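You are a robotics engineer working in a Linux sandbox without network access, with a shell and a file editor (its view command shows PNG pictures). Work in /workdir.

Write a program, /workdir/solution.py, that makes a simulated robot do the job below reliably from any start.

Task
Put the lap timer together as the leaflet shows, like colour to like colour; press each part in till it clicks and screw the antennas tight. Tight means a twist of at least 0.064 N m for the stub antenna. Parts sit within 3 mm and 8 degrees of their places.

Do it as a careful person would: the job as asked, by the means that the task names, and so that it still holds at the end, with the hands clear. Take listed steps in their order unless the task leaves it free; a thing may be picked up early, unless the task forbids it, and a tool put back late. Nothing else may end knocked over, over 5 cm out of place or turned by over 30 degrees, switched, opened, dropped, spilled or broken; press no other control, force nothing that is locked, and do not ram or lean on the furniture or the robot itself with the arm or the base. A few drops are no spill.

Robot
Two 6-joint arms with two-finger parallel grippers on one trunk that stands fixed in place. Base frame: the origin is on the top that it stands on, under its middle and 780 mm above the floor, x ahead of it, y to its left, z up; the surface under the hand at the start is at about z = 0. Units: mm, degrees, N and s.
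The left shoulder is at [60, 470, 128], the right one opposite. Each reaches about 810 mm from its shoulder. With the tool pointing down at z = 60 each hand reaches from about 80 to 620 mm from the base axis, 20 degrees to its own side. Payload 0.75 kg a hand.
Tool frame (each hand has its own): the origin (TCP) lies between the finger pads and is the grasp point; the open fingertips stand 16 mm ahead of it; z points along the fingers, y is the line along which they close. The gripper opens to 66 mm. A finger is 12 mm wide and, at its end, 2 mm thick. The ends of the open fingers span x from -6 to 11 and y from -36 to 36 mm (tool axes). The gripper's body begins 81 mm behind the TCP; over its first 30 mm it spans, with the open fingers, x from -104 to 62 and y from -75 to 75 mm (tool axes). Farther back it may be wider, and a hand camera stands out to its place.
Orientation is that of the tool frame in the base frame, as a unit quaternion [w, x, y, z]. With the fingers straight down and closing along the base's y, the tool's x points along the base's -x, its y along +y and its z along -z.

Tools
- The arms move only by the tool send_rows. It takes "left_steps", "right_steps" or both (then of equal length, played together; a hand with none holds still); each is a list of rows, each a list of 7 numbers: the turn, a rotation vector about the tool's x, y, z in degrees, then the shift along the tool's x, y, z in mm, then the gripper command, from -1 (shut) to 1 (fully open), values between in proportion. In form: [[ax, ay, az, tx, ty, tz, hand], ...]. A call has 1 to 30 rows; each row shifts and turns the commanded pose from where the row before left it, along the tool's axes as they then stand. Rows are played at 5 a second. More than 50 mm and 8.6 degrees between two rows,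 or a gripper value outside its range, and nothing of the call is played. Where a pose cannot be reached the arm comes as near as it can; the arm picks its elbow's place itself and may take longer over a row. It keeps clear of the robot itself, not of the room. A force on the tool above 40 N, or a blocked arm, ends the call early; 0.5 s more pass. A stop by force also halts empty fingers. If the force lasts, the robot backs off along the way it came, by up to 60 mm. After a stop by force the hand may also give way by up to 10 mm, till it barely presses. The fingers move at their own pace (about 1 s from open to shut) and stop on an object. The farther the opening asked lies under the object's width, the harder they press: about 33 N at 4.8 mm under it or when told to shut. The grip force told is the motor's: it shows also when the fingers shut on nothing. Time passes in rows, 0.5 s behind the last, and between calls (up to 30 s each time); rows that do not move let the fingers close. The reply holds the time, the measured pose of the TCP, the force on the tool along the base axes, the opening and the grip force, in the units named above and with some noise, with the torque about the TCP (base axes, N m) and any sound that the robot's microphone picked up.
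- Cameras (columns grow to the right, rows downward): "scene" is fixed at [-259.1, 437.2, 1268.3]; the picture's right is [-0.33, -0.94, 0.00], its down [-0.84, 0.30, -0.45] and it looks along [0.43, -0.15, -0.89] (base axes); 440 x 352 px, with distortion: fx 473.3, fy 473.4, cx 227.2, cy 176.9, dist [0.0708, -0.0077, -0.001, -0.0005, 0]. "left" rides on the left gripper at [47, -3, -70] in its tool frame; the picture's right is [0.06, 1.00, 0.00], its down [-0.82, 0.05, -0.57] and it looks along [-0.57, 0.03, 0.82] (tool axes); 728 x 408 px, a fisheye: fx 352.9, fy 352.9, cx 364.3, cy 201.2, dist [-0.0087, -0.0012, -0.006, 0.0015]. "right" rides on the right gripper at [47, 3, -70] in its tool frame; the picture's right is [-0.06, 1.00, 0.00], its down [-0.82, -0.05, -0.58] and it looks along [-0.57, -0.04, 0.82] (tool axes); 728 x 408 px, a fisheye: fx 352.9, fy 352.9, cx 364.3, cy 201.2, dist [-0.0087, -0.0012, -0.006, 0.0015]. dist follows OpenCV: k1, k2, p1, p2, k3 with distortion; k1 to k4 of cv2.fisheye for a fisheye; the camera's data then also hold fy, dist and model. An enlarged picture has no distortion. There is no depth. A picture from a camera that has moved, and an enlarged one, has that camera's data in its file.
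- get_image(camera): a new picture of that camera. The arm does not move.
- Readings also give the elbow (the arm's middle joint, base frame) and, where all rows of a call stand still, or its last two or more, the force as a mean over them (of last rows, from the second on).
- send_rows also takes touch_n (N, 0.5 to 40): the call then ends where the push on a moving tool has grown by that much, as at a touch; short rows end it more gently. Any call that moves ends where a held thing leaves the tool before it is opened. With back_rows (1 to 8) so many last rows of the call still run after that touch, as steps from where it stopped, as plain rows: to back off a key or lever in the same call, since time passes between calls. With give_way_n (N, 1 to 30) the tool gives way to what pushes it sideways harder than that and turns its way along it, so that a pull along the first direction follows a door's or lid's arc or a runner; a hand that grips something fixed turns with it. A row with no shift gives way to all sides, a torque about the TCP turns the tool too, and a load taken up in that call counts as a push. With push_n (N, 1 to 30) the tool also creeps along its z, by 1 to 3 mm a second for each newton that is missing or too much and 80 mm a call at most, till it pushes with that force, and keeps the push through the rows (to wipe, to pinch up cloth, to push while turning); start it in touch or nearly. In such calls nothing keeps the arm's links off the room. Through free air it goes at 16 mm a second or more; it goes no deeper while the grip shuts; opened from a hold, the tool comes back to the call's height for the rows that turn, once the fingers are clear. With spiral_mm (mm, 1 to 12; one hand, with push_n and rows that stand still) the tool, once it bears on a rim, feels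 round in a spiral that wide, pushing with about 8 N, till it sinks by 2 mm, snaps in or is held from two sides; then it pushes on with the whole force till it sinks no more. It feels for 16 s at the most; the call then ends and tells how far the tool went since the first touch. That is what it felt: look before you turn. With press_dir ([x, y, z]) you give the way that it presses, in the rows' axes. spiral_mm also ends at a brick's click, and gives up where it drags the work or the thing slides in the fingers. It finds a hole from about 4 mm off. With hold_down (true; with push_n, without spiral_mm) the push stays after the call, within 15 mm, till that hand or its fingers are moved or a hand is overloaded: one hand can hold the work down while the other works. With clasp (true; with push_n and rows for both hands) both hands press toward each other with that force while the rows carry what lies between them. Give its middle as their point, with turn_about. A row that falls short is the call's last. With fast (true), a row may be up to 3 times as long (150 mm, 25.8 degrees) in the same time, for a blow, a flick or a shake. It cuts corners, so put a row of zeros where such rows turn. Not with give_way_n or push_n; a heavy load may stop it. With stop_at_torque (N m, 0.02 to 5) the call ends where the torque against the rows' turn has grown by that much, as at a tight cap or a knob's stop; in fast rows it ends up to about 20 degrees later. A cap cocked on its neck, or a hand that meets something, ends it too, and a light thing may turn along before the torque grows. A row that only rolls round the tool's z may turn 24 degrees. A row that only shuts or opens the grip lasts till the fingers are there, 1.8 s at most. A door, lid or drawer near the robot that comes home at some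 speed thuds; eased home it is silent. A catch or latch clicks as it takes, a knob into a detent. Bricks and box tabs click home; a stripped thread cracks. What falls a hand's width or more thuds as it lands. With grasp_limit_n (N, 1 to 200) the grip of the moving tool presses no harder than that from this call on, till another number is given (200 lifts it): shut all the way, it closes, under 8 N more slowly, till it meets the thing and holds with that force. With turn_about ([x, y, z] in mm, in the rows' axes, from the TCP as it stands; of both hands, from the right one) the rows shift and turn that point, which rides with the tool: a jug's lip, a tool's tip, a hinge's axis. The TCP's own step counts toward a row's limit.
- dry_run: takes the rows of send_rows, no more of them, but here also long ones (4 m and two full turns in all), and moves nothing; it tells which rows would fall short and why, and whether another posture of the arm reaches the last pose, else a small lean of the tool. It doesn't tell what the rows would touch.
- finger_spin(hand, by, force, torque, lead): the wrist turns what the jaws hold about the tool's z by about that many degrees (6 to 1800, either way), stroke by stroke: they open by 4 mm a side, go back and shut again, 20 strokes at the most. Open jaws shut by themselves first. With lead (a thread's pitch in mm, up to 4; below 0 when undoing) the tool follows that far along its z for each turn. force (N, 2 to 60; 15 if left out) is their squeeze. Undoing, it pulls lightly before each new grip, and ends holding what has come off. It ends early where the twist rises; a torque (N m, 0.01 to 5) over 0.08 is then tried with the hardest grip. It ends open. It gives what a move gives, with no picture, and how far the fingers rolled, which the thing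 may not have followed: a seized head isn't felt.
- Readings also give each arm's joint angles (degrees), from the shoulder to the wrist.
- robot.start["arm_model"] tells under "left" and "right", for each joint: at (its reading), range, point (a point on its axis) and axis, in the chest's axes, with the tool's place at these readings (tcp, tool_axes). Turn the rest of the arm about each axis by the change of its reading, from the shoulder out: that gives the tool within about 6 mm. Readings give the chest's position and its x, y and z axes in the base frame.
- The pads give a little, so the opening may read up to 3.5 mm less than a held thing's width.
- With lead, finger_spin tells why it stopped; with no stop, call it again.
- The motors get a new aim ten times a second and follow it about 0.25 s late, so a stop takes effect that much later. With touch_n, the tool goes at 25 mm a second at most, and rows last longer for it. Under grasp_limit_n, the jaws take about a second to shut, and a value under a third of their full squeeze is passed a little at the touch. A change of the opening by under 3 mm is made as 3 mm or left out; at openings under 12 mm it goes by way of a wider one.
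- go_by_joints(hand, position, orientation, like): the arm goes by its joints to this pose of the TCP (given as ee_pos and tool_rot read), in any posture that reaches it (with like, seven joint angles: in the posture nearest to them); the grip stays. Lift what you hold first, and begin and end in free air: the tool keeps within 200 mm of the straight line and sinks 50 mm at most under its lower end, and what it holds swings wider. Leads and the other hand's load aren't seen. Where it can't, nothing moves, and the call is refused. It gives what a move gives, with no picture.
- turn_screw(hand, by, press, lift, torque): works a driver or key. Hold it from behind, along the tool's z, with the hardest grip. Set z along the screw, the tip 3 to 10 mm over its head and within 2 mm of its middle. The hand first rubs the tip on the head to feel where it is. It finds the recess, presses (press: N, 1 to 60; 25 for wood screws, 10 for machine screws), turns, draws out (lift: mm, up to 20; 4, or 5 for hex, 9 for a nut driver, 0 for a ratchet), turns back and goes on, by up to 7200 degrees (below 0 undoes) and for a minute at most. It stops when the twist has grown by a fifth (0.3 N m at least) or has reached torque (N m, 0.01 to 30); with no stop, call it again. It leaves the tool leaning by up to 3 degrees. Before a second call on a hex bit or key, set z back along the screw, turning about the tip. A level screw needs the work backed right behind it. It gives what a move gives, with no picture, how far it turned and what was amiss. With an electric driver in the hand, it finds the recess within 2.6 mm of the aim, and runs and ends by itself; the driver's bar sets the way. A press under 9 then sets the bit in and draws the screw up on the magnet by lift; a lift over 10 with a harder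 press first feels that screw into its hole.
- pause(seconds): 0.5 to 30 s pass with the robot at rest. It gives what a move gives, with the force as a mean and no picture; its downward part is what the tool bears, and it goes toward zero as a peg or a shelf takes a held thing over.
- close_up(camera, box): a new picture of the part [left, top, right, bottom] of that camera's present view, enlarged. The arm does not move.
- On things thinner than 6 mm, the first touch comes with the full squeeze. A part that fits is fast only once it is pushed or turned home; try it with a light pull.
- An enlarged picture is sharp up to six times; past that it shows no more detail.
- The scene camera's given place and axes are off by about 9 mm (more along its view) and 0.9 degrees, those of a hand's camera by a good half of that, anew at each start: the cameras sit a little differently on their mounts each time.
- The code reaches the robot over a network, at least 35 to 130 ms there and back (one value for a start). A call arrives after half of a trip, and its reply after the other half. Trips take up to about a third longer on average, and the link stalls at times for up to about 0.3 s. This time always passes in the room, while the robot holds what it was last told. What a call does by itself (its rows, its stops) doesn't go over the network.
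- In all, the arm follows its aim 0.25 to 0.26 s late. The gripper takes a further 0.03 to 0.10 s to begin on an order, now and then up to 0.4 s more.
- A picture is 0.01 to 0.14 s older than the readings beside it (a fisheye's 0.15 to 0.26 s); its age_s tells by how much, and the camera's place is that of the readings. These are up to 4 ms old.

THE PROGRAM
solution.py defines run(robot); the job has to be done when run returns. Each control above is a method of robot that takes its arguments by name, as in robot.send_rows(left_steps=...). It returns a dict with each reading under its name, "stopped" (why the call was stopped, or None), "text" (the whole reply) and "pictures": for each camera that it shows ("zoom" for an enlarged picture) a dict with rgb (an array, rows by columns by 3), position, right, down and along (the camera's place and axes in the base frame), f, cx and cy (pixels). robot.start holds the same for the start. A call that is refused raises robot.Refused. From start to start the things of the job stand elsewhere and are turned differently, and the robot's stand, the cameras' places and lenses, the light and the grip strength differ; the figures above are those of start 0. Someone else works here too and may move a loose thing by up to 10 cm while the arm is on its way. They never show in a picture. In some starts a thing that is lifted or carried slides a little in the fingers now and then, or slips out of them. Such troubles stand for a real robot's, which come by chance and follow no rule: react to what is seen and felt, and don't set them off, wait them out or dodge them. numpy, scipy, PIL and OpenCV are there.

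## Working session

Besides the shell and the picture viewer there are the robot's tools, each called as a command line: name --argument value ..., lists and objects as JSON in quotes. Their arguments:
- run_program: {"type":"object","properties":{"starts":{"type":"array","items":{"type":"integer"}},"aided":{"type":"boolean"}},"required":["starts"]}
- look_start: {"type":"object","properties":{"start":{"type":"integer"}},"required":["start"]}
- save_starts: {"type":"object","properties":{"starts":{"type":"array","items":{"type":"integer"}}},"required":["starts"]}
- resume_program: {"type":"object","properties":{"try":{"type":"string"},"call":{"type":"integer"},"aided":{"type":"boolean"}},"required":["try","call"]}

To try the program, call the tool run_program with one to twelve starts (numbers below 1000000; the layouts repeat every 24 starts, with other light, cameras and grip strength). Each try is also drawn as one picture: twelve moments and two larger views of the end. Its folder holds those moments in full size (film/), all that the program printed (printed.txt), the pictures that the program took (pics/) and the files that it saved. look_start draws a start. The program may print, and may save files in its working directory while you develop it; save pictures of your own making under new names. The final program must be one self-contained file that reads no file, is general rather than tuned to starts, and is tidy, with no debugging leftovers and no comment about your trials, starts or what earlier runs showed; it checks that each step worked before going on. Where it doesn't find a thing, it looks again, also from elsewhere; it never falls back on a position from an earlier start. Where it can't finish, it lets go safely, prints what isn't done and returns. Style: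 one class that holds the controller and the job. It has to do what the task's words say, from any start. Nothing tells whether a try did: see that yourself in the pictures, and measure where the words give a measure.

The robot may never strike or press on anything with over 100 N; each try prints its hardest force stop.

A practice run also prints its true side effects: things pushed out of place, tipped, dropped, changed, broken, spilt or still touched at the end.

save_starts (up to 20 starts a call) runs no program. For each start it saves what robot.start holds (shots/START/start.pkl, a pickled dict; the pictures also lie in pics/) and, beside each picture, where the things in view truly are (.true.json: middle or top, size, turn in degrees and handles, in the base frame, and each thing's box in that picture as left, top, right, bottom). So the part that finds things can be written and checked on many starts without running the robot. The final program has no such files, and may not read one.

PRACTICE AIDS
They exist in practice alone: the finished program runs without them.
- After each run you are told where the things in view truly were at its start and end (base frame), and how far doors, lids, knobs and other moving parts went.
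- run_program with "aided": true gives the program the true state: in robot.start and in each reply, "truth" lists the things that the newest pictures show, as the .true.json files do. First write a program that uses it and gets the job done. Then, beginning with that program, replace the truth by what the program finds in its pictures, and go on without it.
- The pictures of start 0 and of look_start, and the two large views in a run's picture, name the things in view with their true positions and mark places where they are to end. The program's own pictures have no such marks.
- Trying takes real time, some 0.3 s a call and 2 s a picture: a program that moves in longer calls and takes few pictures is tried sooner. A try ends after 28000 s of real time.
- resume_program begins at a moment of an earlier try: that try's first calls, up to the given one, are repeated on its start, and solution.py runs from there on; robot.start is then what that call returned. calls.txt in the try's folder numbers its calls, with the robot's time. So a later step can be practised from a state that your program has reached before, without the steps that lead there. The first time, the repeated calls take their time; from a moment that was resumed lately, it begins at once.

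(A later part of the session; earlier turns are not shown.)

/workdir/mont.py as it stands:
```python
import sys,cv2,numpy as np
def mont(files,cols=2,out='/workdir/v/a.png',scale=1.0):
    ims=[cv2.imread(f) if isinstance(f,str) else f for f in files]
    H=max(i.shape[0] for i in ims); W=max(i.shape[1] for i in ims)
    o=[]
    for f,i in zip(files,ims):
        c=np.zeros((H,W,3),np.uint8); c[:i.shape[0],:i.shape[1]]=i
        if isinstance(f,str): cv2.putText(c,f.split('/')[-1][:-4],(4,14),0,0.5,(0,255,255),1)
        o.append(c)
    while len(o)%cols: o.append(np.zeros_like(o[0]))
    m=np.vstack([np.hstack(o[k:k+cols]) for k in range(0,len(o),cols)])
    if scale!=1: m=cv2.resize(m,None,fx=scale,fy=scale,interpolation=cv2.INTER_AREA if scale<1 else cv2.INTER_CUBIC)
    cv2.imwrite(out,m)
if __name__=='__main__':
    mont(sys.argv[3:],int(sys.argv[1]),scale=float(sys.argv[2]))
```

View /workdir/v/a.png

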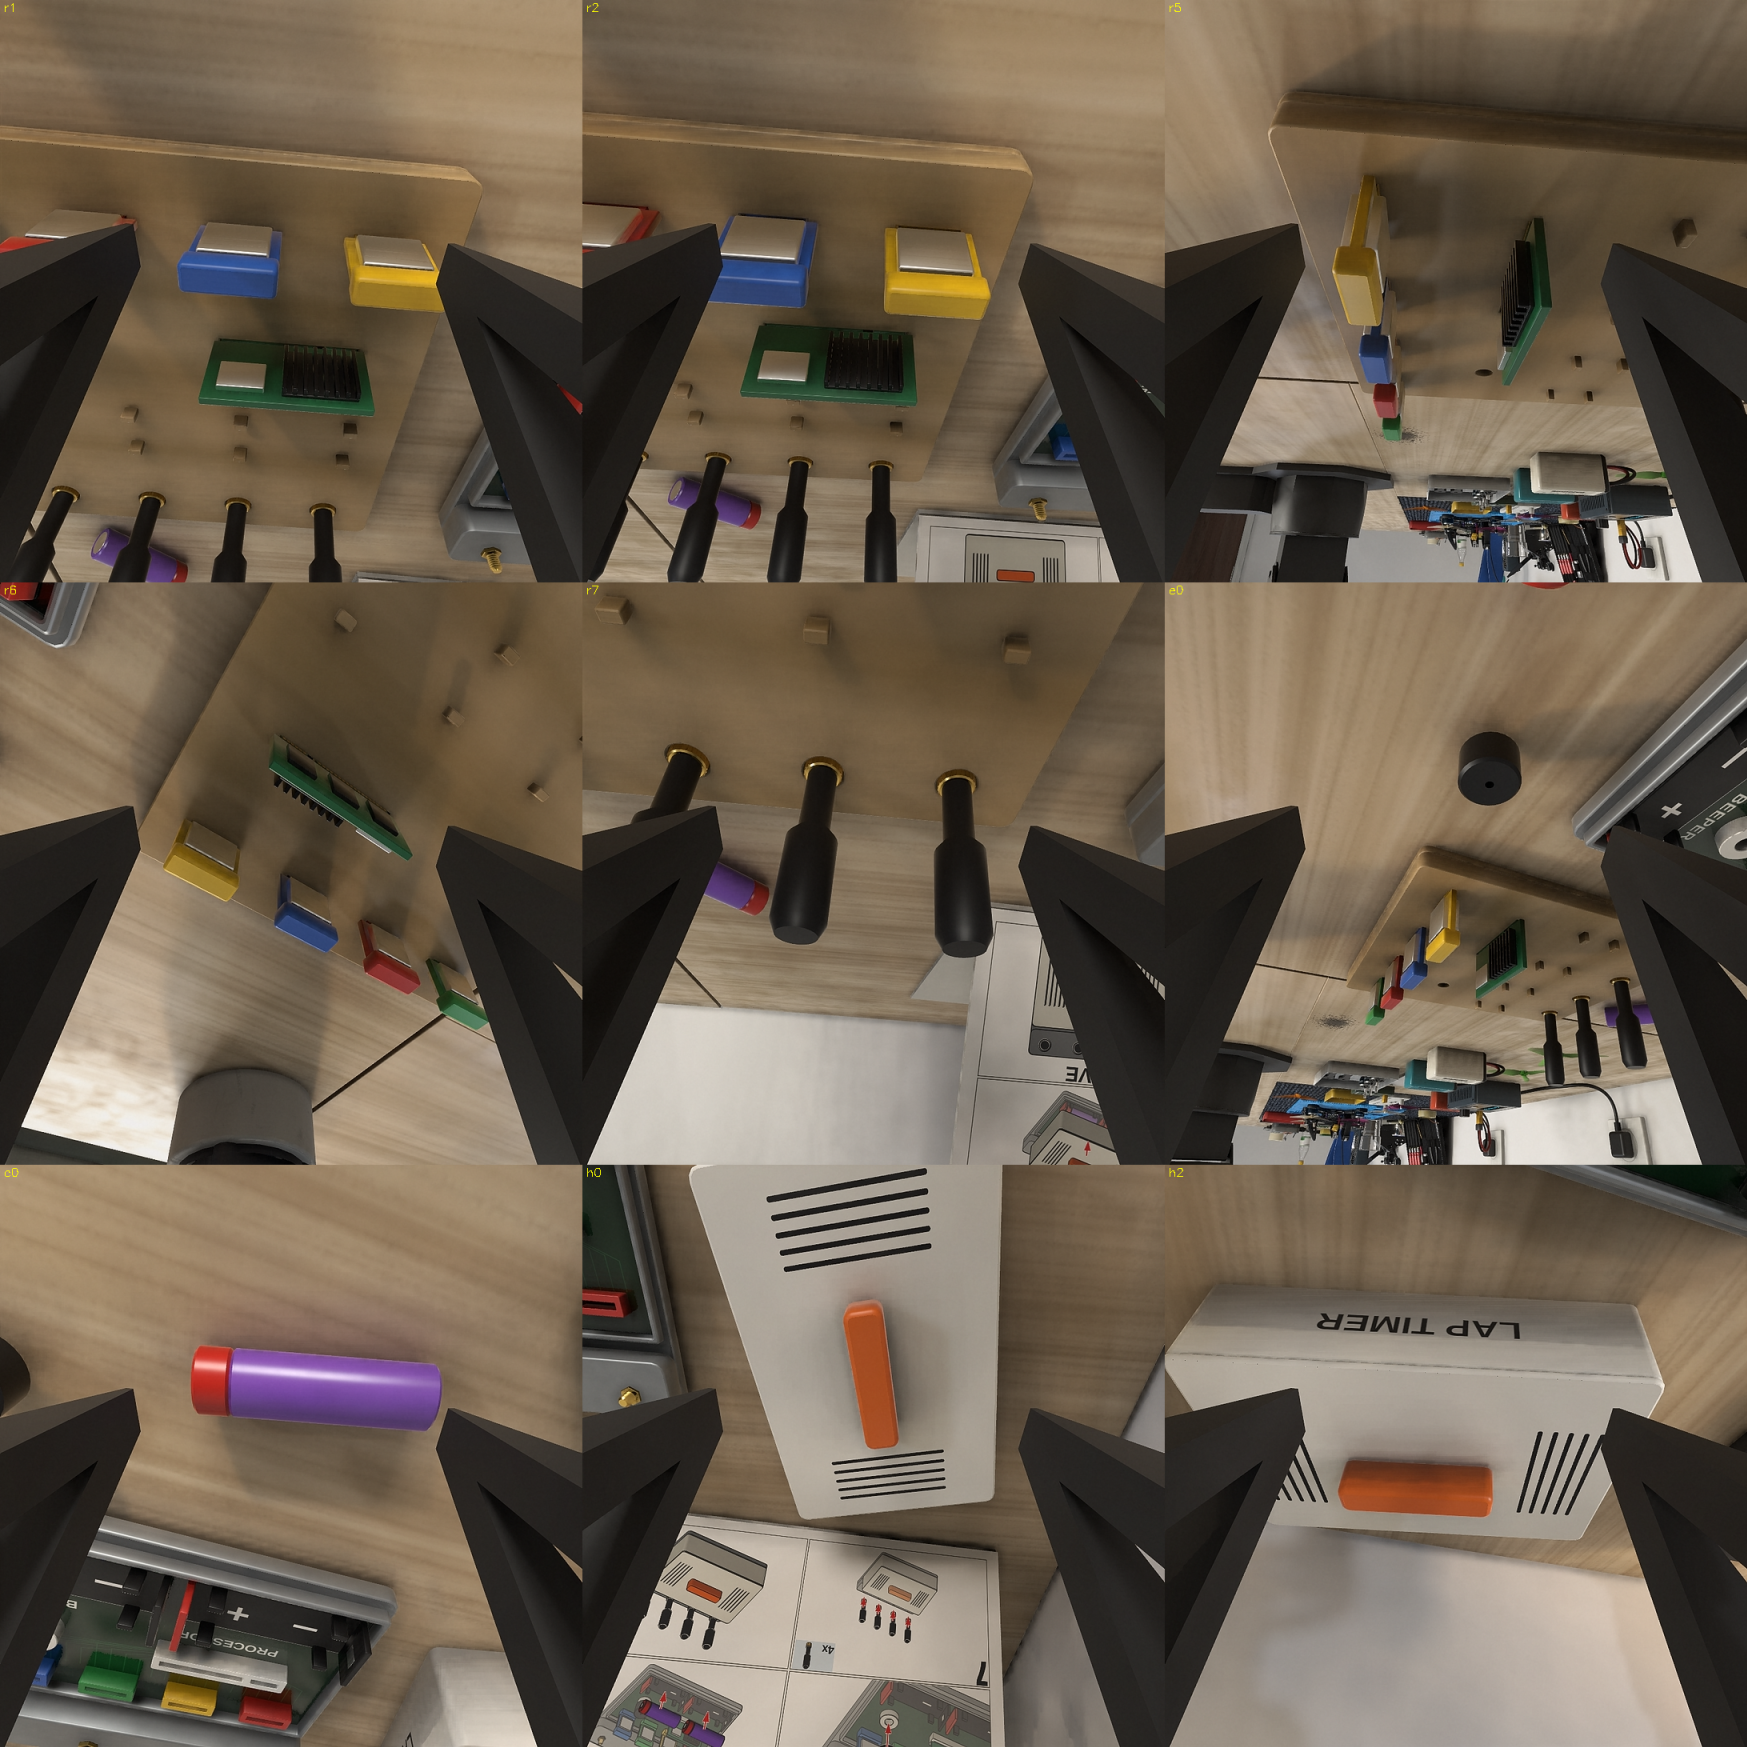

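```bash
cd /workdir && cat > dev/ortho.py <<'E'
import json,cv2,numpy as np
def load(path):
    c=json.load(open(path+'.json')); c['rgb']=cv2.imread(path+'.png')[...,::-1]; return c
def proj(c,P):
    R=np.array([c['right'],c['down'],c['along']]); q=(P-np.array(c['position']))@R.T
    return np.stack([c['f']*q[...,0]/q[...,2]+c['cx'],c['f']*q[...,1]/q[...,2]+c['cy']],-1)
def ortho(c,cen,z,hx,hy,s=5,grid=10):
    ys,xs=np.meshgrid(np.arange(hy,-hy,-1/s),np.arange(hx,-hx,-1/s))
    uv=proj(c,np.stack([xs+cen[0],ys+cen[1],0*xs+z],-1)).astype(np.float32)
    im=cv2.remap(np.ascontiguousarray(c['rgb'][...,::-1]),uv[...,0],uv[...,1],cv2.INTER_CUBIC)
    o=im.copy()
    for v in range(-200,200,grid):
        cv2.line(o,(int((hy-v)*s),0),(int((hy-v)*s),9999),(0,255,255),1); cv2.line(o,(0,int((hx-v)*s)),(9999,int((hx-v)*s)),(0,255,255),1)
    im=cv2.addWeighted(im,0.8,o,0.2,0)
    for v in range(-200,200,grid*2):
        cv2.putText(im,str(v),(int((hy-v)*s),10),0,0.4,(0,255,255)); cv2.putText(im,str(v),(0,int((hx-v)*s)),0,0.4,(0,255,255))
    return im
E
python3 - <<'E'
import sys; sys.path.insert(0,'dev')
from ortho import *
c=load('runs/004_start16/pics/002_zoom')
cv2.imwrite('v/a.png',ortho(c,(297,290),18,100,110,5))
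E
```

```text
(no output)
```

View /workdir/v/a.png

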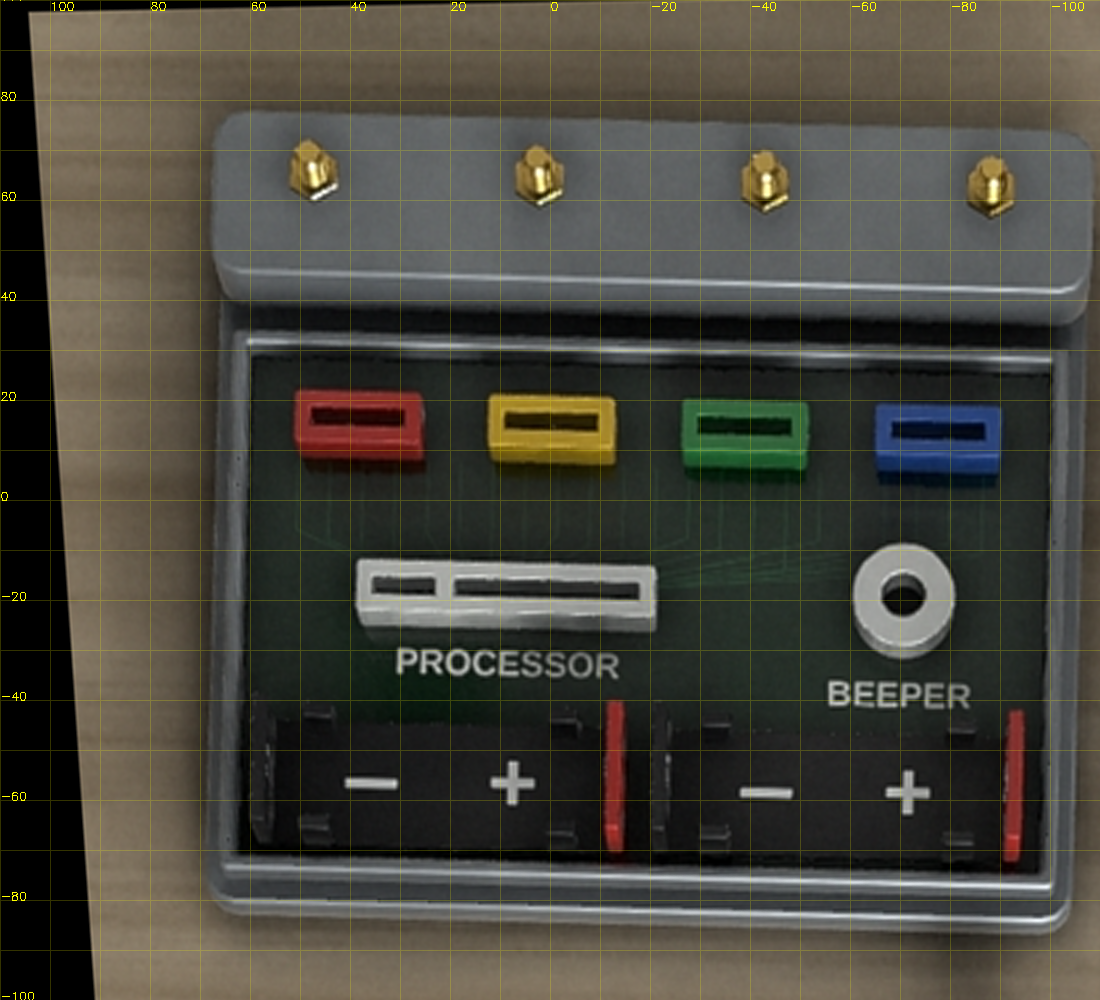

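```bash
cd /workdir && cat > dev/vis.py <<'E'
import itertools
from types import SimpleNamespace

import cv2
import numpy as np
from scipy.spatial import ConvexHull
from scipy.spatial.transform import Rotation

COLOURS = dict(red=(165, 40, 38), yellow=(195, 155, 35), green=(50, 130, 60), blue=(42, 72, 150),
               white=(190, 185, 180), grey=(105, 105, 106), board=(36, 48, 38), black=(30, 28, 27),
               hole=(22, 20, 18), gold=(165, 125, 50), wood=(140, 116, 88), rack=(122, 94, 58),
               silver=(165, 152, 138), pcb=(36, 92, 54), purple=(112, 55, 150), orange=(175, 72, 28),
               cream=(160, 152, 142))
OPPONENT = np.array([[0.35, 0.35, 0.35], [0.71, -0.71, 0.0], [0.41, 0.41, -0.82]], np.float32)


def frame(position=(0, 0, 0), turn=(0, 0, 0)):
    """A 4 x 4 pose from a position and a rotation vector in degrees or a rotation matrix."""
    pose = np.eye(4)
    turn = np.asarray(turn, float)
    pose[:3, :3] = turn if turn.ndim == 2 else Rotation.from_rotvec(turn, degrees=True).as_matrix()
    pose[:3, 3] = position
    return pose


def twist(pose):
    """Position and rotation vector (degrees) of a pose, as six numbers."""
    return np.r_[pose[:3, 3], Rotation.from_matrix(pose[:3, :3]).as_rotvec(degrees=True)]


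def apply(pose, points):
    return np.asarray(points, float) @ pose[:3, :3].T + pose[:3, 3]


def unit(vectors):
    return vectors / (np.linalg.norm(vectors, axis=-1, keepdims=True) + 1e-12)


inv = np.linalg.inv


def block(x, y, size_x, size_y, bottom, top, corner=0.0, bevel=0.0):
    """Corner points of an upright box with rounded corners and a bevelled top."""
    angles = np.radians([0, 30, 60, 90] if corner > 2 else [0, 90] if corner else [45])
    levels = [(bottom, 0), (top - bevel, 0), (top, bevel)] if bevel else [(bottom, 0), (top, 0)]
    return np.array([(x + i * (size_x / 2 - corner - inset + corner * np.cos(a)),
                      y + j * (size_y / 2 - corner - inset + corner * np.sin(a)), z)
                     for z, inset in levels for i in (-1, 1) for j in (-1, 1) for a in angles])


def lathe(x, y, profile, sides=24):
    """Points of an upright round body, from (radius, height) pairs."""
    angles = np.arange(sides) * 2 * np.pi / sides
    return np.array([(x + r * np.cos(a), y + r * np.sin(a), z) for r, z in profile for a in angles])


def shape(solids):
    """Edges and planes of convex solids, each given as (points, colour, weight of its outline in a fit)."""
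    ends, normals, owner, planes, first, count = [], [], [], [], [], 0
    for index, (points, _, _) in enumerate(solids):
        hull = ConvexHull(points)
        faces = hull.equations
        for face, (corners, neighbours) in enumerate(zip(hull.simplices, hull.neighbors)):
            for k, other in enumerate(neighbours):
                if other > face and faces[face, :3] @ faces[other, :3] < 0.9999:
                    ends.append((count + corners[k - 1], count + corners[k - 2]))
                    normals.append((faces[face, :3], faces[other, :3]))
                    owner.append(index)
        first.append(len(planes))
        planes.extend(np.unique(faces.round(5), axis=0))
        count += len(points)
    return SimpleNamespace(points=np.vstack([s[0] for s in solids]), ends=np.array(ends), normals=np.array(normals),
                           owner=np.array(owner), planes=np.array(planes, np.float32), first=np.array(first),
                           colours=np.array([COLOURS[s[1]] for s in solids], float),
                           weights=np.array([s[2] for s in solids], float))


def cast(model, pose, rays):
    """Distance to the first solid along each camera ray, and which solid that is."""
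    back = inv(pose)
    slope = (rays @ back[:3, :3].T).astype(np.float32) @ model.planes[:, :3].T
    slope[np.abs(slope) < 1e-9] = 1e-9
    depth = -(model.planes[:, :3] @ back[:3, 3] + model.planes[:, 3]).astype(np.float32) / slope
    enter = np.maximum.reduceat(np.where(slope < 0, depth, -1e9), model.first, axis=1)
    leave = np.minimum.reduceat(np.where(slope > 0, depth, 1e9), model.first, axis=1)
    enter = np.where((enter < leave) & (enter > 0), enter, np.inf)
    return enter.min(1), enter.argmin(1)


def project(view, points):
    return points[..., :2] / np.maximum(points[..., 2:], 1.0) * view.f + view.centre


def rays_of(view, pixels):
    flat = (np.asarray(pixels, float) - view.centre) / view.f
    return unit(np.concatenate([flat, np.ones_like(flat[..., :1])], -1))


def make_view(picture):
    """An undistorted picture, ready for fitting."""
    rgb = np.ascontiguousarray(picture["rgb"])
    axes = Rotation.from_matrix(np.array([picture[k] for k in ("right", "down", "along")]).T).as_matrix()
    return SimpleNamespace(rgb=rgb, tones=cv2.GaussianBlur(rgb.astype(np.float32) @ OPPONENT.T, (0, 0), 0.8),
                           f=picture["f"], centre=np.array([picture["cx"], picture["cy"]]),
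                           size=np.array(rgb.shape[1::-1]), told=frame(picture["position"], axes))


def outline(view, model, pose, others, count=500):
    """Visible points of a model's outlines, with their direction and the change of colour across them."""
    eye = inv(pose)[:3, 3]
    a, b = model.points[model.ends[:, 0]], model.points[model.ends[:, 1]]
    facing = np.einsum("eki,ei->ek", model.normals, eye - a) > 0
    pa, pb = apply(pose, a), apply(pose, b)
    ua, ub = project(view, pa), project(view, pb)
    keep = (facing[:, 0] != facing[:, 1]) & (model.weights[model.owner] > 0) & (pa[:, 2] > 15) & (pb[:, 2] > 15)
    keep &= (np.maximum(ua, ub) > 0).all(1) & (np.minimum(ua, ub) < view.size).all(1)
    length = np.where(keep, np.minimum(np.linalg.norm(ub - ua, axis=1), 800), 0)
    total = np.cumsum(length)
    marks = np.arange(1.0, total[-1], max(3.0, total[-1] / (2 * count)))
    edge = np.searchsorted(total, marks)
    part = ((total[edge] - marks) / length[edge])[:, None]
    points = a[edge] * (1 - part) + b[edge] * part
    pixels = project(view, apply(pose, points))
    out = unit(ub - ua)[edge] @ np.array([[0, 1], [-1, 0]])
    towards = project(view, apply(pose, points + 0.1 * model.normals[edge].sum(1))) - pixels
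    out *= np.sign((out * towards).sum(1))[:, None]
    inside = ((pixels > 3) & (pixels < view.size - 4)).all(1)
    edge, part, points, pixels, out = (v[inside] for v in (edge, part, points, pixels, out))
    rays = rays_of(view, np.vstack([pixels - 1.2 * out, pixels + 2.0 * out]))
    depth, solid = cast(model, pose, rays)
    colour = np.where(np.isfinite(depth)[:, None], model.colours[solid], COLOURS["wood"])
    own = np.where(np.isfinite(depth), solid, -1)
    for other, other_pose in others:
        other_depth, other_solid = cast(other, other_pose, rays)
        nearer = other_depth < depth
        depth[nearer], colour[nearer], own[nearer] = other_depth[nearer], other.colours[other_solid[nearer]], -1
    n = len(edge)
    step = (colour[n:] - colour[:n]) @ OPPONENT.T
    seen = (own[:n] == model.owner[edge]) & (np.linalg.norm(step, axis=1) > 18)
    seen &= depth[n:] > np.linalg.norm(points - eye, axis=1) - 2.5
    return SimpleNamespace(points=points[seen], out=out[seen], step=step[seen], edge=edge[seen], part=part[seen],
                           solid=model.owner[edge][seen], weight=model.weights[model.owner[edge]][seen])


def sample(image, pixels):
    pixels = pixels.astype(np.float32)
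    return cv2.remap(image, pixels[..., 0], pixels[..., 1], cv2.INTER_LINEAR, borderMode=cv2.BORDER_REPLICATE)


def response(change, step):
    """How well changes of colour agree with the expected steps: about 1 for a full match."""
    size = np.linalg.norm(step, axis=1)[:, None]
    along = np.einsum("nki,ni->nk", change, step) / size
    aside = np.sqrt(np.maximum((change ** 2).sum(2) - along ** 2, 0))
    return (along - 0.5 * aside) / (0.3 * size)


def match(view, marks, pixels, span):
    """For each outline point, the offset to the best edge within span pixels, and its strength."""
    offsets = np.arange(-span - 2, span + 3)
    profile = sample(view.tones, pixels[:, None] + offsets[:, None] * marks.out[:, None])
    strength = response(profile[:, 2:] - profile[:, :-2], marks.step)
    left, mid, right = strength[:, :-2], strength[:, 1:-1], strength[:, 2:]
    peaks = np.where((mid >= left) & (mid > right), np.clip(mid, 0, 1.5), 0)
    best = (np.sqrt(peaks) * np.exp(-0.5 * (offsets[2:-2] / span) ** 2)).argmax(1)
    rows = np.arange(len(best))
    left, mid, right, peak = (v[rows, best] for v in (left, mid, right, peaks))
    fine = np.clip(0.5 * (left - right) / np.minimum(left - 2 * mid + right, -1e-6), -0.5, 0.5)
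    return offsets[2:-2][best] + fine, np.clip((peak - 0.15) / 0.35, 0, 1)


def best_shift(view, marks, pixels, span):
    """The shift in the picture that lays an outline best on the picture's edges."""
    stride = max(1, len(pixels) // 200)
    pixels, out, step = pixels[::stride], marks.out[::stride], marks.step[::stride]
    pitch = max(2.0, span / 20)
    line = np.arange(-span, span + 1, pitch)
    shifts = np.stack(np.meshgrid(line, line), -1).reshape(-1, 2)
    soft = cv2.GaussianBlur(view.tones, (0, 0), 0.5 * pitch)
    spots = pixels[:, None] + shifts
    change = sample(soft, spots + pitch * out[:, None]) - sample(soft, spots - pitch * out[:, None])
    score = np.clip(response(change, step), 0, 1.5).mean(0)
    return shifts[(score * (1 - 0.1 * (shifts ** 2).sum(1) / span ** 2)).argmax()]


def slopes(view, pose, points):
    """Pixel motion of model points for a shift (mm) and a turn (degrees) in the model's own axes."""
    seen = apply(pose, points)
    lens = np.zeros((len(points), 2, 3))
    lens[:, 0, 0] = lens[:, 1, 1] = view.f / seen[:, 2]
    lens[:, :, 2] = -view.f * seen[:, :2] / seen[:, 2:] ** 2
    lens = lens @ pose[:3, :3]
    return np.concatenate([lens, np.radians(np.cross(points[:, None], lens))], 2)


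def fit(view, model, guess, spread, others=(), search=0, spans=(12, 8, 5, 3, 2, 2)):
    """Fit a model's pose in the camera to the picture's edges.

    spread is the covariance of the guess, or its six standard deviations, in the model's own axes;
    search is how many pixels the guess may be off. The result's score is the matched share of the outline.
    """
    spread = np.asarray(spread, float)
    prior = inv(spread if spread.ndim == 2 else np.diag(spread ** 2))
    result = SimpleNamespace(pose=guess, score=0.0, count=0, info=prior, marks=None)
    pose = guess
    for turn, span in enumerate(((search,) if search else ()) + tuple(spans)):
        if turn < 3 or turn == len(spans) - 2:
            marks = outline(view, model, pose, others)
        if len(marks.points) < 12:
            return result
        pixels = project(view, apply(pose, marks.points))
        if search and turn == 0:
            offset = marks.out @ best_shift(view, marks, pixels, span)
            strength, span = np.ones(len(offset)), 1e3
        else:
            offset, strength = match(view, marks, pixels, span)
        goal = (pixels * marks.out).sum(1) + offset
        for _ in range(3):
            miss = goal - (project(view, apply(pose, marks.points)) * marks.out).sum(1)
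            rows = np.einsum("ni,nij->nj", marks.out, slopes(view, pose, marks.points))
            noise = 1.5 + 0.5 * min(span, 12)
            weight = marks.weight * strength / (1 + (miss / (0.3 * span)) ** 2) / noise ** 2
            info = rows.T @ (rows * weight[:, None]) + prior
            change = np.linalg.solve(info, rows.T @ (weight * miss) - prior @ twist(inv(guess) @ pose))
            pose = pose @ frame(change[:3], change[3:])
    marks.good = strength * (np.abs(miss) < 1.5)
    marks.miss = miss
    return SimpleNamespace(pose=pose, score=np.average(marks.good, weights=marks.weight), count=len(miss),
                           info=info, marks=marks)
E
cat > dev/cal.py <<'E'
import sys,pickle
sys.path.insert(0,'/workdir/dev'); sys.path.insert(0,'/workdir')
from vis import *
np.set_printoptions(precision=2,suppress=True,linewidth=170)
def draw(view,model,pose,others=(),im=None,res=None):
    im=view.rgb[...,::-1].copy() if im is None else im
    m=res.marks if res is not None and res.marks is not None else outline(view,model,pose,others)
    px=project(view,apply(pose,m.points))
    for i,p in enumerate(px):
        c=(255,255,0) if not hasattr(m,'good') else (0,255,0) if m.good[i]>0.5 else (255,0,255)
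        cv2.circle(im,(int(round(p[0]*8)),int(round(p[1]*8))),7,c,-1,cv2.LINE_AA,3)
    return im
def tool_of(r,h='left'):
    q=r[h+'_tool_rot']; return frame(r[h+'_ee_pos'],Rotation.from_quat([q[1],q[2],q[3],q[0]]).as_matrix())
def bundle(views,poses,others,solids_fn,dims,free,spans=(6,4,3,2,2,2),sig=None,pose_sig=None):
    """views[i], poses[i] (cam<-obj), others[i] list of (model,pose). refine dims[free] and poses"""
    dims=dict(dims); d0=dict(dims); poses=list(poses); p0=list(poses); K=len(free)
    for span in spans:
        model=shape(solids_fn(dims)); dV=[]
        for k in free:
            d=dict(dims); d[k]+=0.01
            dV.append((np.vstack([s[0] for s in solids_fn(d)])-model.points)/0.01)
        dV=np.array(dV)
        N=K+6*len(views); H=np.zeros((N,N)); g=np.zeros(N); ms=[]
        for i,(v,p) in enumerate(zip(views,poses)):
            m=outline(v,model,p,others[i],900)
            px=project(v,apply(p,m.points)); off,st=match(v,m,px,span)
            rows=np.einsum('ni,nij->nj',m.out,slopes(v,p,m.points))
            e=model.ends[m.edge]
            dX=dV[:,e[:,0]]*(1-m.part)+dV[:,e[:,1]]*m.part
            J=np.zeros((len(px),N)); J[:,:K]=np.einsum('ni,kni->nk',rows[:,:3],dX); J[:,K+6*i:K+6*i+6]=rows
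            w=m.weight*st/(1+(off/(0.3*span))**2)/4
            H+=J.T@(J*w[:,None]); g+=J.T@(w*off); ms.append(np.mean(st*(abs(off)<1)))
            ps=np.array([20,20,20,5,5,5.]) if pose_sig is None else np.array(pose_sig,float)
            sl=slice(K+6*i,K+6*i+6); H[sl,sl]+=np.diag(1/ps**2); g[sl]-=twist(inv(p0[i])@p)/ps**2
        for j,k in enumerate(free):
            H[j,j]+=1/2.**2; g[j]-=(dims[k]-d0[k])/2.**2
        x=np.linalg.solve(H,g)
        for j,k in enumerate(free): dims[k]+=x[j]
        for i in range(len(views)): poses[i]=poses[i]@frame(x[K+6*i:K+6*i+3],x[K+6*i+3:K+6*i+6])
    sd=np.sqrt(np.diag(inv(H)))
    print(', '.join('%s=%.2f(%.2f)'%(k,dims[k],sd[j]) for j,k in enumerate(free))); print('match',np.array(ms))
    return dims,poses
def finger_solids(w):
    S=[]
    for s in(-1,1):
        S.append((np.array([(x,s*(w/2+y),z) for x,y,z in [(6,0,16),(-6,0,16),(6,2,16),(-6,2,16),(18,0,-45),(-18,0,-45),(18,22,-45),(-18,22,-45)]]),'black',1))
    return S
E
cat > dev/cal_base.py <<'E'
from cal import *
from mont import mont
D=dict(sx=18.5,sp=38,sw=25,sd=9.5,st=18,hw=19,hd=3.6,bz=8,px=-14.5,py=28,pw=59,pd=9.5,pt=18,ph0=1.5,ph1=37.5,ph2=41,ph3=54.5,phd=3.6,
  rx=-15,ry=-50,rr=10,rh=4.3,rt=18,cx=-51,cy1=39,cy2=-39,ro=34.5,rth=3,rw=26,rtop=30,fz=10,po=15.3,mo=-13,sl=10,sw2=1.6,
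  ax=60,ap=44,lt=25,lx0=44,lx1=75,lw=172,nut=5.2,nt=27,ar=3,at=36,bx0=-75,bt=6,wx0=-71,wx1=34,ww=164,wt=14,wth=2.5,bev=0.4,lb=1.0)
def base_solids(d):
    d=SimpleNamespace(**d); S=[]
    S.append((block((d.bx0+d.lx1)/2,0,d.lx1-d.bx0,d.lw,0,d.bt,5,d.lb),'grey',0.3))
    S.append((block((d.lx0+d.lx1)/2,0,d.lx1-d.lx0,d.lw,d.bt,d.lt,5,d.lb),'grey',0.5))
    S.append((block((d.wx0+d.wx1)/2,0,d.wx1-d.wx0-1,d.ww-1,d.bt,d.bz),'board',0))
    for x in(d.wx0+d.wth/2,d.wx1-d.wth/2): S.append((block(x,0,d.wth,d.ww,d.bt,d.wt),'grey',0.0))
    for s in(-1,1): S.append((block((d.wx0+d.wx1)/2,s*(d.ww-d.wth)/2,d.wx1-d.wx0,d.wth,d.bt,d.wt),'grey',0.0))
    for i,c in enumerate(['red','yellow','green','blue']):
        y=(1.5-i)*d.sp
        S.append((block(d.sx,y,d.sd,d.sw,d.bz,d.st,d.bev,d.bev),c,1)); S.append((block(d.sx,y,d.hd,d.hw,d.st-.02,d.st+.02),'hole',1))
        y=(1.5-i)*d.ap
        S.append((lathe(d.ax,y,[(d.nut,d.lt),(d.nut,d.nt)],12),'gold',0.5)); S.append((lathe(d.ax,y,[(d.ar,d.nt),(d.ar,d.at-1),(d.ar-1,d.at)],12),'gold',1))
    S.append((block(d.px,d.py,d.pd,d.pw,d.bz,d.pt,d.bev,d.bev),'white',1))
    for a,b in((d.ph0,d.ph1),(d.ph2,d.ph3)): S.append((block(d.px,(a+b)/2,d.phd,b-a,d.pt-.02,d.pt+.02),'hole',1))
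    S.append((lathe(d.rx,d.ry,[(d.rr,d.bz),(d.rr,d.rt)]),'white',1)); S.append((lathe(d.rx,d.ry,[(d.rh,d.rt-.02),(d.rh,d.rt+.02)]),'hole',1))
    for y in(d.cy1,d.cy2):
        S.append((block(d.cx,y,d.rw,2*d.ro+d.rth,d.bz,d.fz),'black',0))
        S.append((block(d.cx,y-d.ro,d.rw,d.rth,d.fz,d.rtop,d.bev,d.bev),'red',1)); S.append((block(d.cx,y+d.ro,d.rw,d.rth,d.fz,d.rtop),'black',0))
        for yy,a,b in((y-d.po,d.sw2,d.sl-1.5),(y-d.po,d.sl-1.5,d.sw2),(y-d.mo,d.sw2,d.sl)): S.append((block(d.cx,yy,a,b,d.fz,d.fz+.05),'white',1))
    return S
if __name__=='__main__':
    L=[l for l in pickle.load(open('/workdir/runs/007_start3/log.pkl','rb'))['log'] if l[0][0]=='b']
    M=shape(base_solids(D)); V=[];P=[];O=[];ims=[]
    F=shape(finger_solids(66))
    for n,p,_,r in L:
        v=make_view(p); g=inv(v.told)@frame((297,290,0)); o=[(F,inv(v.told)@tool_of(r))]
        import time;t=time.time()
        f=fit(v,M,g,[20,20,20,5,5,5],o,search=70)
        print(n,round(f.score,2),f.count,twist(frame((297,290,0))@inv(f.pose)@inv(v.told))[3:],round(time.time()-t,2))
        V.append(v);P.append(f.pose);O.append(o)
    free=[k for k in D if k not in('lw','bev','lb','bt','wx0','wx1','ww','wt','wth','lx1','lx0')]
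    D2,P=bundle(V,P,O,base_solids,D,free,spans=(8,6,6,4,4,3,3,2,2,2))
    M=shape(base_solids(D2))
    for v,p,o in zip(V,P,O): ims.append(draw(v,M,p,o))
    mont([ims[1],ims[5]],2,scale=1.2)
    pickle.dump((D2,P),open('/workdir/dev/base_cal.pkl','wb'))
E
cd dev && python3 cal_base.py
```

```text
b0 0.68 813 [-1.05  1.88  1.01] 0.1
b1 0.6 725 [-0.92  0.22  1.13] 0.09
b2 0.65 685 [-0.94  0.94  1.3 ] 0.09
b3 0.61 708 [-0.83 -3.29  1.29] 0.09
b4 0.46 706 [-1.42 -0.55  0.65] 0.08
b5 0.64 707 [-1.73 -0.84  1.01] 0.09
b6 0.54 648 [-0.21 -1.38  1.37] 0.09
b7 0.64 627 [-0.93 -0.92  1.07] 0.08
b8 0.55 642 [-0.05 -2.27  0.81] 0.09
b9 0.47 590 [-0.92 -0.14  1.3 ] 0.09
b10 0.45 557 [-1.33 -0.72  0.6 ] 0.09
b11 0.68 494 [-1.93  0.3   1.02] 0.08
sx=18.38(0.12), sp=38.02(0.05), sw=24.54(0.07), sd=10.11(0.05), st=15.86(0.30), hw=18.56(0.09), hd=3.47(0.04), bz=8.48(0.31), px=-14.60(0.13), py=27.03(0.07), pw=58.66(0.13), pd=10.13(0.06), pt=15.99(0.30), ph0=0.75(0.13), ph1=37.27(0.15), ph2=40.75(0.15), ph3=53.27(0.17), phd=3.45(0.05), rx=-13.62(0.14), ry=-50.97(0.07), rr=10.04(0.04), rh=4.35(0.05), rt=14.87(0.31), cx=-51.51(0.16), cy1=39.53(0.90), cy2=-38.55(0.90), ro=35.01(0.90), rth=2.76(0.07), rw=24.81(0.13), rtop=24.35(0.33), fz=10.21(0.33), po=14.37(0.90), mo=-13.57(0.90), sl=9.98(0.13), sw2=1.78(0.06), ax=62.54(0.13), ap=44.01(0.06), lt=22.24(0.32), nut=4.67(0.07), nt=23.95(0.43), ar=3.05(0.06), at=31.26(0.34), bx0=-73.96(0.21)
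match [0.77 0.84 0.73 0.8  0.67 0.82 0.6  0.83 0.71 0.77 0.75 0.91]
```

View /workdir/v/a.png

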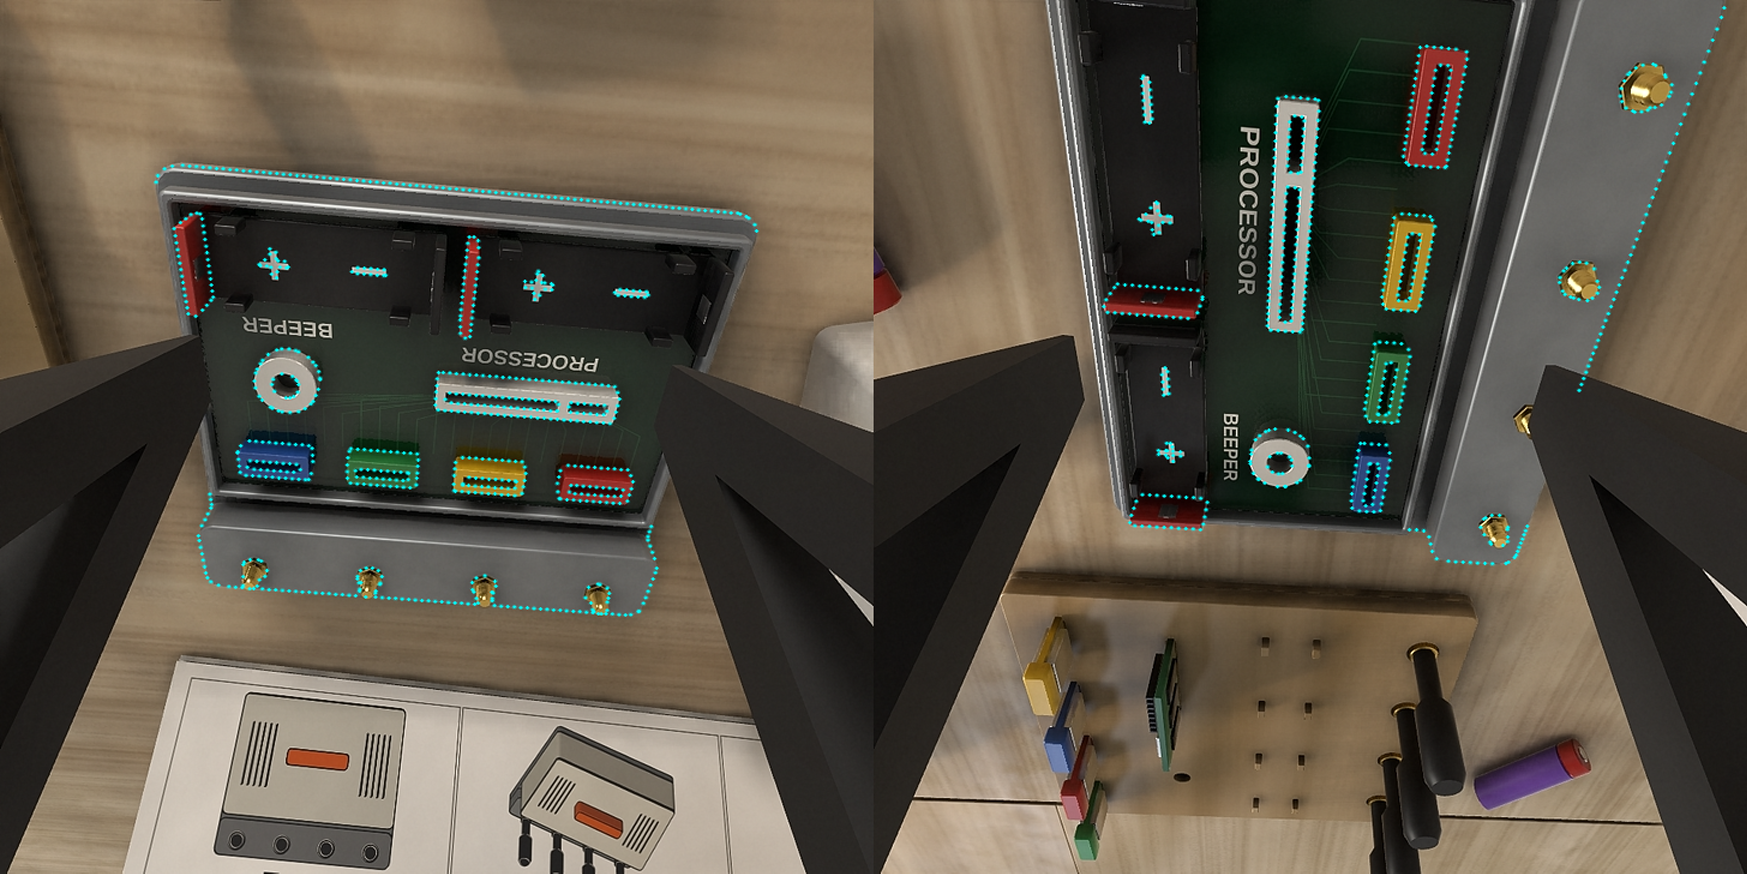

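```bash
cd /workdir/dev && cat > cal_base2.py <<'E'
from cal_base import *
D2,P=pickle.load(open('base_cal.pkl','rb'))
L=[l for l in pickle.load(open('/workdir/runs/007_start3/log.pkl','rb'))['log'] if l[0][0]=='b']
F=shape(finger_solids(66)); V=[make_view(l[1]) for l in L]; O=[[(F,inv(v.told)@tool_of(l[3]))] for v,l in zip(V,L)]
dz=36-D2['at']
for k in 'st bz pt rt rtop fz lt nt at'.split(): D2[k]+=dz
D2['bt']=10; D2['wt']=18; D2['cy1']=39;D2['cy2']=-39;D2['ro']=34.5;D2['po']=14;D2['mo']=-14; D2['z0']=0
P=[p@frame((0,0,-dz)) for p in P]
def bs(d):
    S=base_solids(d); d=SimpleNamespace(**d)
    S[0]=(np.vstack([block((d.bx0+d.lx1)/2,0,d.lx1-d.bx0,d.lw,d.z0+1,d.bt,5,d.lb),block((d.bx0+d.lx1)/2,0,d.lx1-d.bx0-2,d.lw-2,d.z0,d.z0+1,4)]),'grey',0.3)
    return S
free=[k for k in D2 if k not in('bev','bt','wx0','wx1','ww','wt','wth','lx0','at','cy1','sp','sx')]
D2['sp']=38
D3,P=bundle(V,P,O,bs,D2,free,spans=(6,6,4,4,3,3,2,2,2))
pickle.dump((D3,P),open('base_cal2.pkl','wb'))
for v,p,l in zip(V,P,L):
    C=frame((297,290,0))@inv(p); T=tool_of(l[3]); Tt=C@inv(v.told)@T
    print(l[0].ljust(4),np.array(l[3]['left_joint angles']),'dp',Tt[:3,3]-T[:3,3],'dR',twist(Tt@inv(T))[3:],'in tool',twist(inv(T)@Tt))
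a=V[4].rgb[100:420,0:400,::-1]; b=V[6].rgb[70:390,328:728,::-1]
mont([a,b],2,scale=2.2)
E
python3 cal_base2.py
```

```text
sw=24.53(0.06), sd=10.09(0.04), st=20.32(0.16), hw=18.54(0.09), hd=3.48(0.04), bz=12.92(0.17), px=-14.59(0.04), py=27.02(0.06), pw=58.64(0.12), pd=10.13(0.06), pt=20.38(0.20), ph0=0.74(0.13), ph1=37.25(0.15), ph2=40.73(0.15), ph3=53.22(0.16), phd=3.45(0.05), rx=-13.61(0.05), ry=-50.95(0.06), rr=10.04(0.04), rh=4.35(0.05), rt=19.26(0.22), cx=-51.47(0.07), cy2=-39.04(0.08), ro=34.49(0.06), rth=2.77(0.07), rw=24.80(0.13), rtop=28.64(0.29), fz=14.54(0.27), po=13.85(0.07), mo=-14.07(0.11), sl=9.97(0.13), sw2=1.78(0.06), ax=62.45(0.09), ap=43.98(0.05), lt=26.79(0.19), lx1=74.80(0.14), lw=172.08(0.22), nut=4.67(0.07), nt=28.45(0.29), ar=3.00(0.06), bx0=-73.81(0.18), lb=0.85(0.26), z0=2.79(0.96)
match [0.76 0.84 0.74 0.79 0.66 0.81 0.61 0.83 0.71 0.75 0.74 0.9 ]
b0   [ 46.7 -20.5   0.  116.5   0.1  84.3  46.4] dp [-0.03 -2.52 -4.51] dR [-0.97 -0.4   1.  ] in tool [ 0.   -2.53  4.5   0.97 -0.4  -0.99]
b1   [ 46.7 -18.3   0.  127.3   0.   70.5  46.4] dp [-0.31 -1.91 -4.99] dR [-1.03 -0.66  1.1 ] in tool [ 0.32 -1.88  5.    1.02 -0.67 -1.1 ]
b2   [ 34.3  -4.2   0.  116.2   8.7  80.8  32.4] dp [-0.79 -1.41 -5.95] dR [-0.62 -0.9   1.33] in tool [-0.79 -1.41  5.95  0.96 -0.89 -1.12]
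b3   [27.2  9.9  0.  96.1 11.1 96.5 25.9] dp [-1.58 -1.38 -6.32] dR [-0.37 -0.95  1.27] in tool [-1.24 -1.39  6.39  0.87 -0.96 -0.99]
b4   [ 63.8 -19.2   0.  144.2 -24.4  49.   79.3] dp [-0.94 -1.76 -3.93] dR [-1.35 -0.11  0.72] in tool [ 2.24 -1.79  3.35  1.02 -0.1  -1.14]
b5   [ 32.8 -12.9   0.  123.5   0.6  69.4 -57.4] dp [-1.12 -3.54 -4.82] dR [-1.02 -0.6   1.12] in tool [-3.5  -1.1   4.86 -0.61 -1.02 -1.11]
b6   [  5.7 -14.9   0.  137.6  24.   57.1 -97.9] dp [-0.1  -2.88 -3.49] dR [-0.15 -0.61  1.4 ] in tool [-1.49 -0.11  4.27 -1.06 -0.13 -1.11]
b7   [ 42.   -5.7   0.  115.6   0.2  70.7 131.4] dp [-2.22 -0.18 -4.68] dR [-0.8  -0.62  1.11] in tool [ 0.22  2.18  4.7   0.62  0.81 -1.11]
b8   [ 33.4  -2.3   0.  111.9   0.6  70.2 175.2] dp [-3.32 -0.82 -4.99] dR [-0.56 -0.67  0.92] in tool [-2.13  2.64  5.01 -0.03  0.89 -0.91]
b9   [ 36.9 -14.2   0.  137.1  -0.1  57.5  36.8] dp [ 0.49 -1.04 -4.71] dR [-0.93 -0.81  1.17] in tool [-0.51 -1.07  4.7   0.93 -0.81 -1.18]
b10  [ 49.   -5.    0.  127.5  -0.1  57.4  49.4] dp [-0.2  -1.78 -4.59] dR [-0.98 -0.49  1.23] in tool [ 0.23 -1.78  4.59  0.97 -0.48 -1.23]
b11  [ 38.8   6.6   0.  113.5   0.3  59.9  38.1] dp [ 0.61 -1.23 -4.62] dR [-0.87 -0.53  1.2 ] in tool [-0.62 -1.2   4.62  0.87 -0.54 -1.19]
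```

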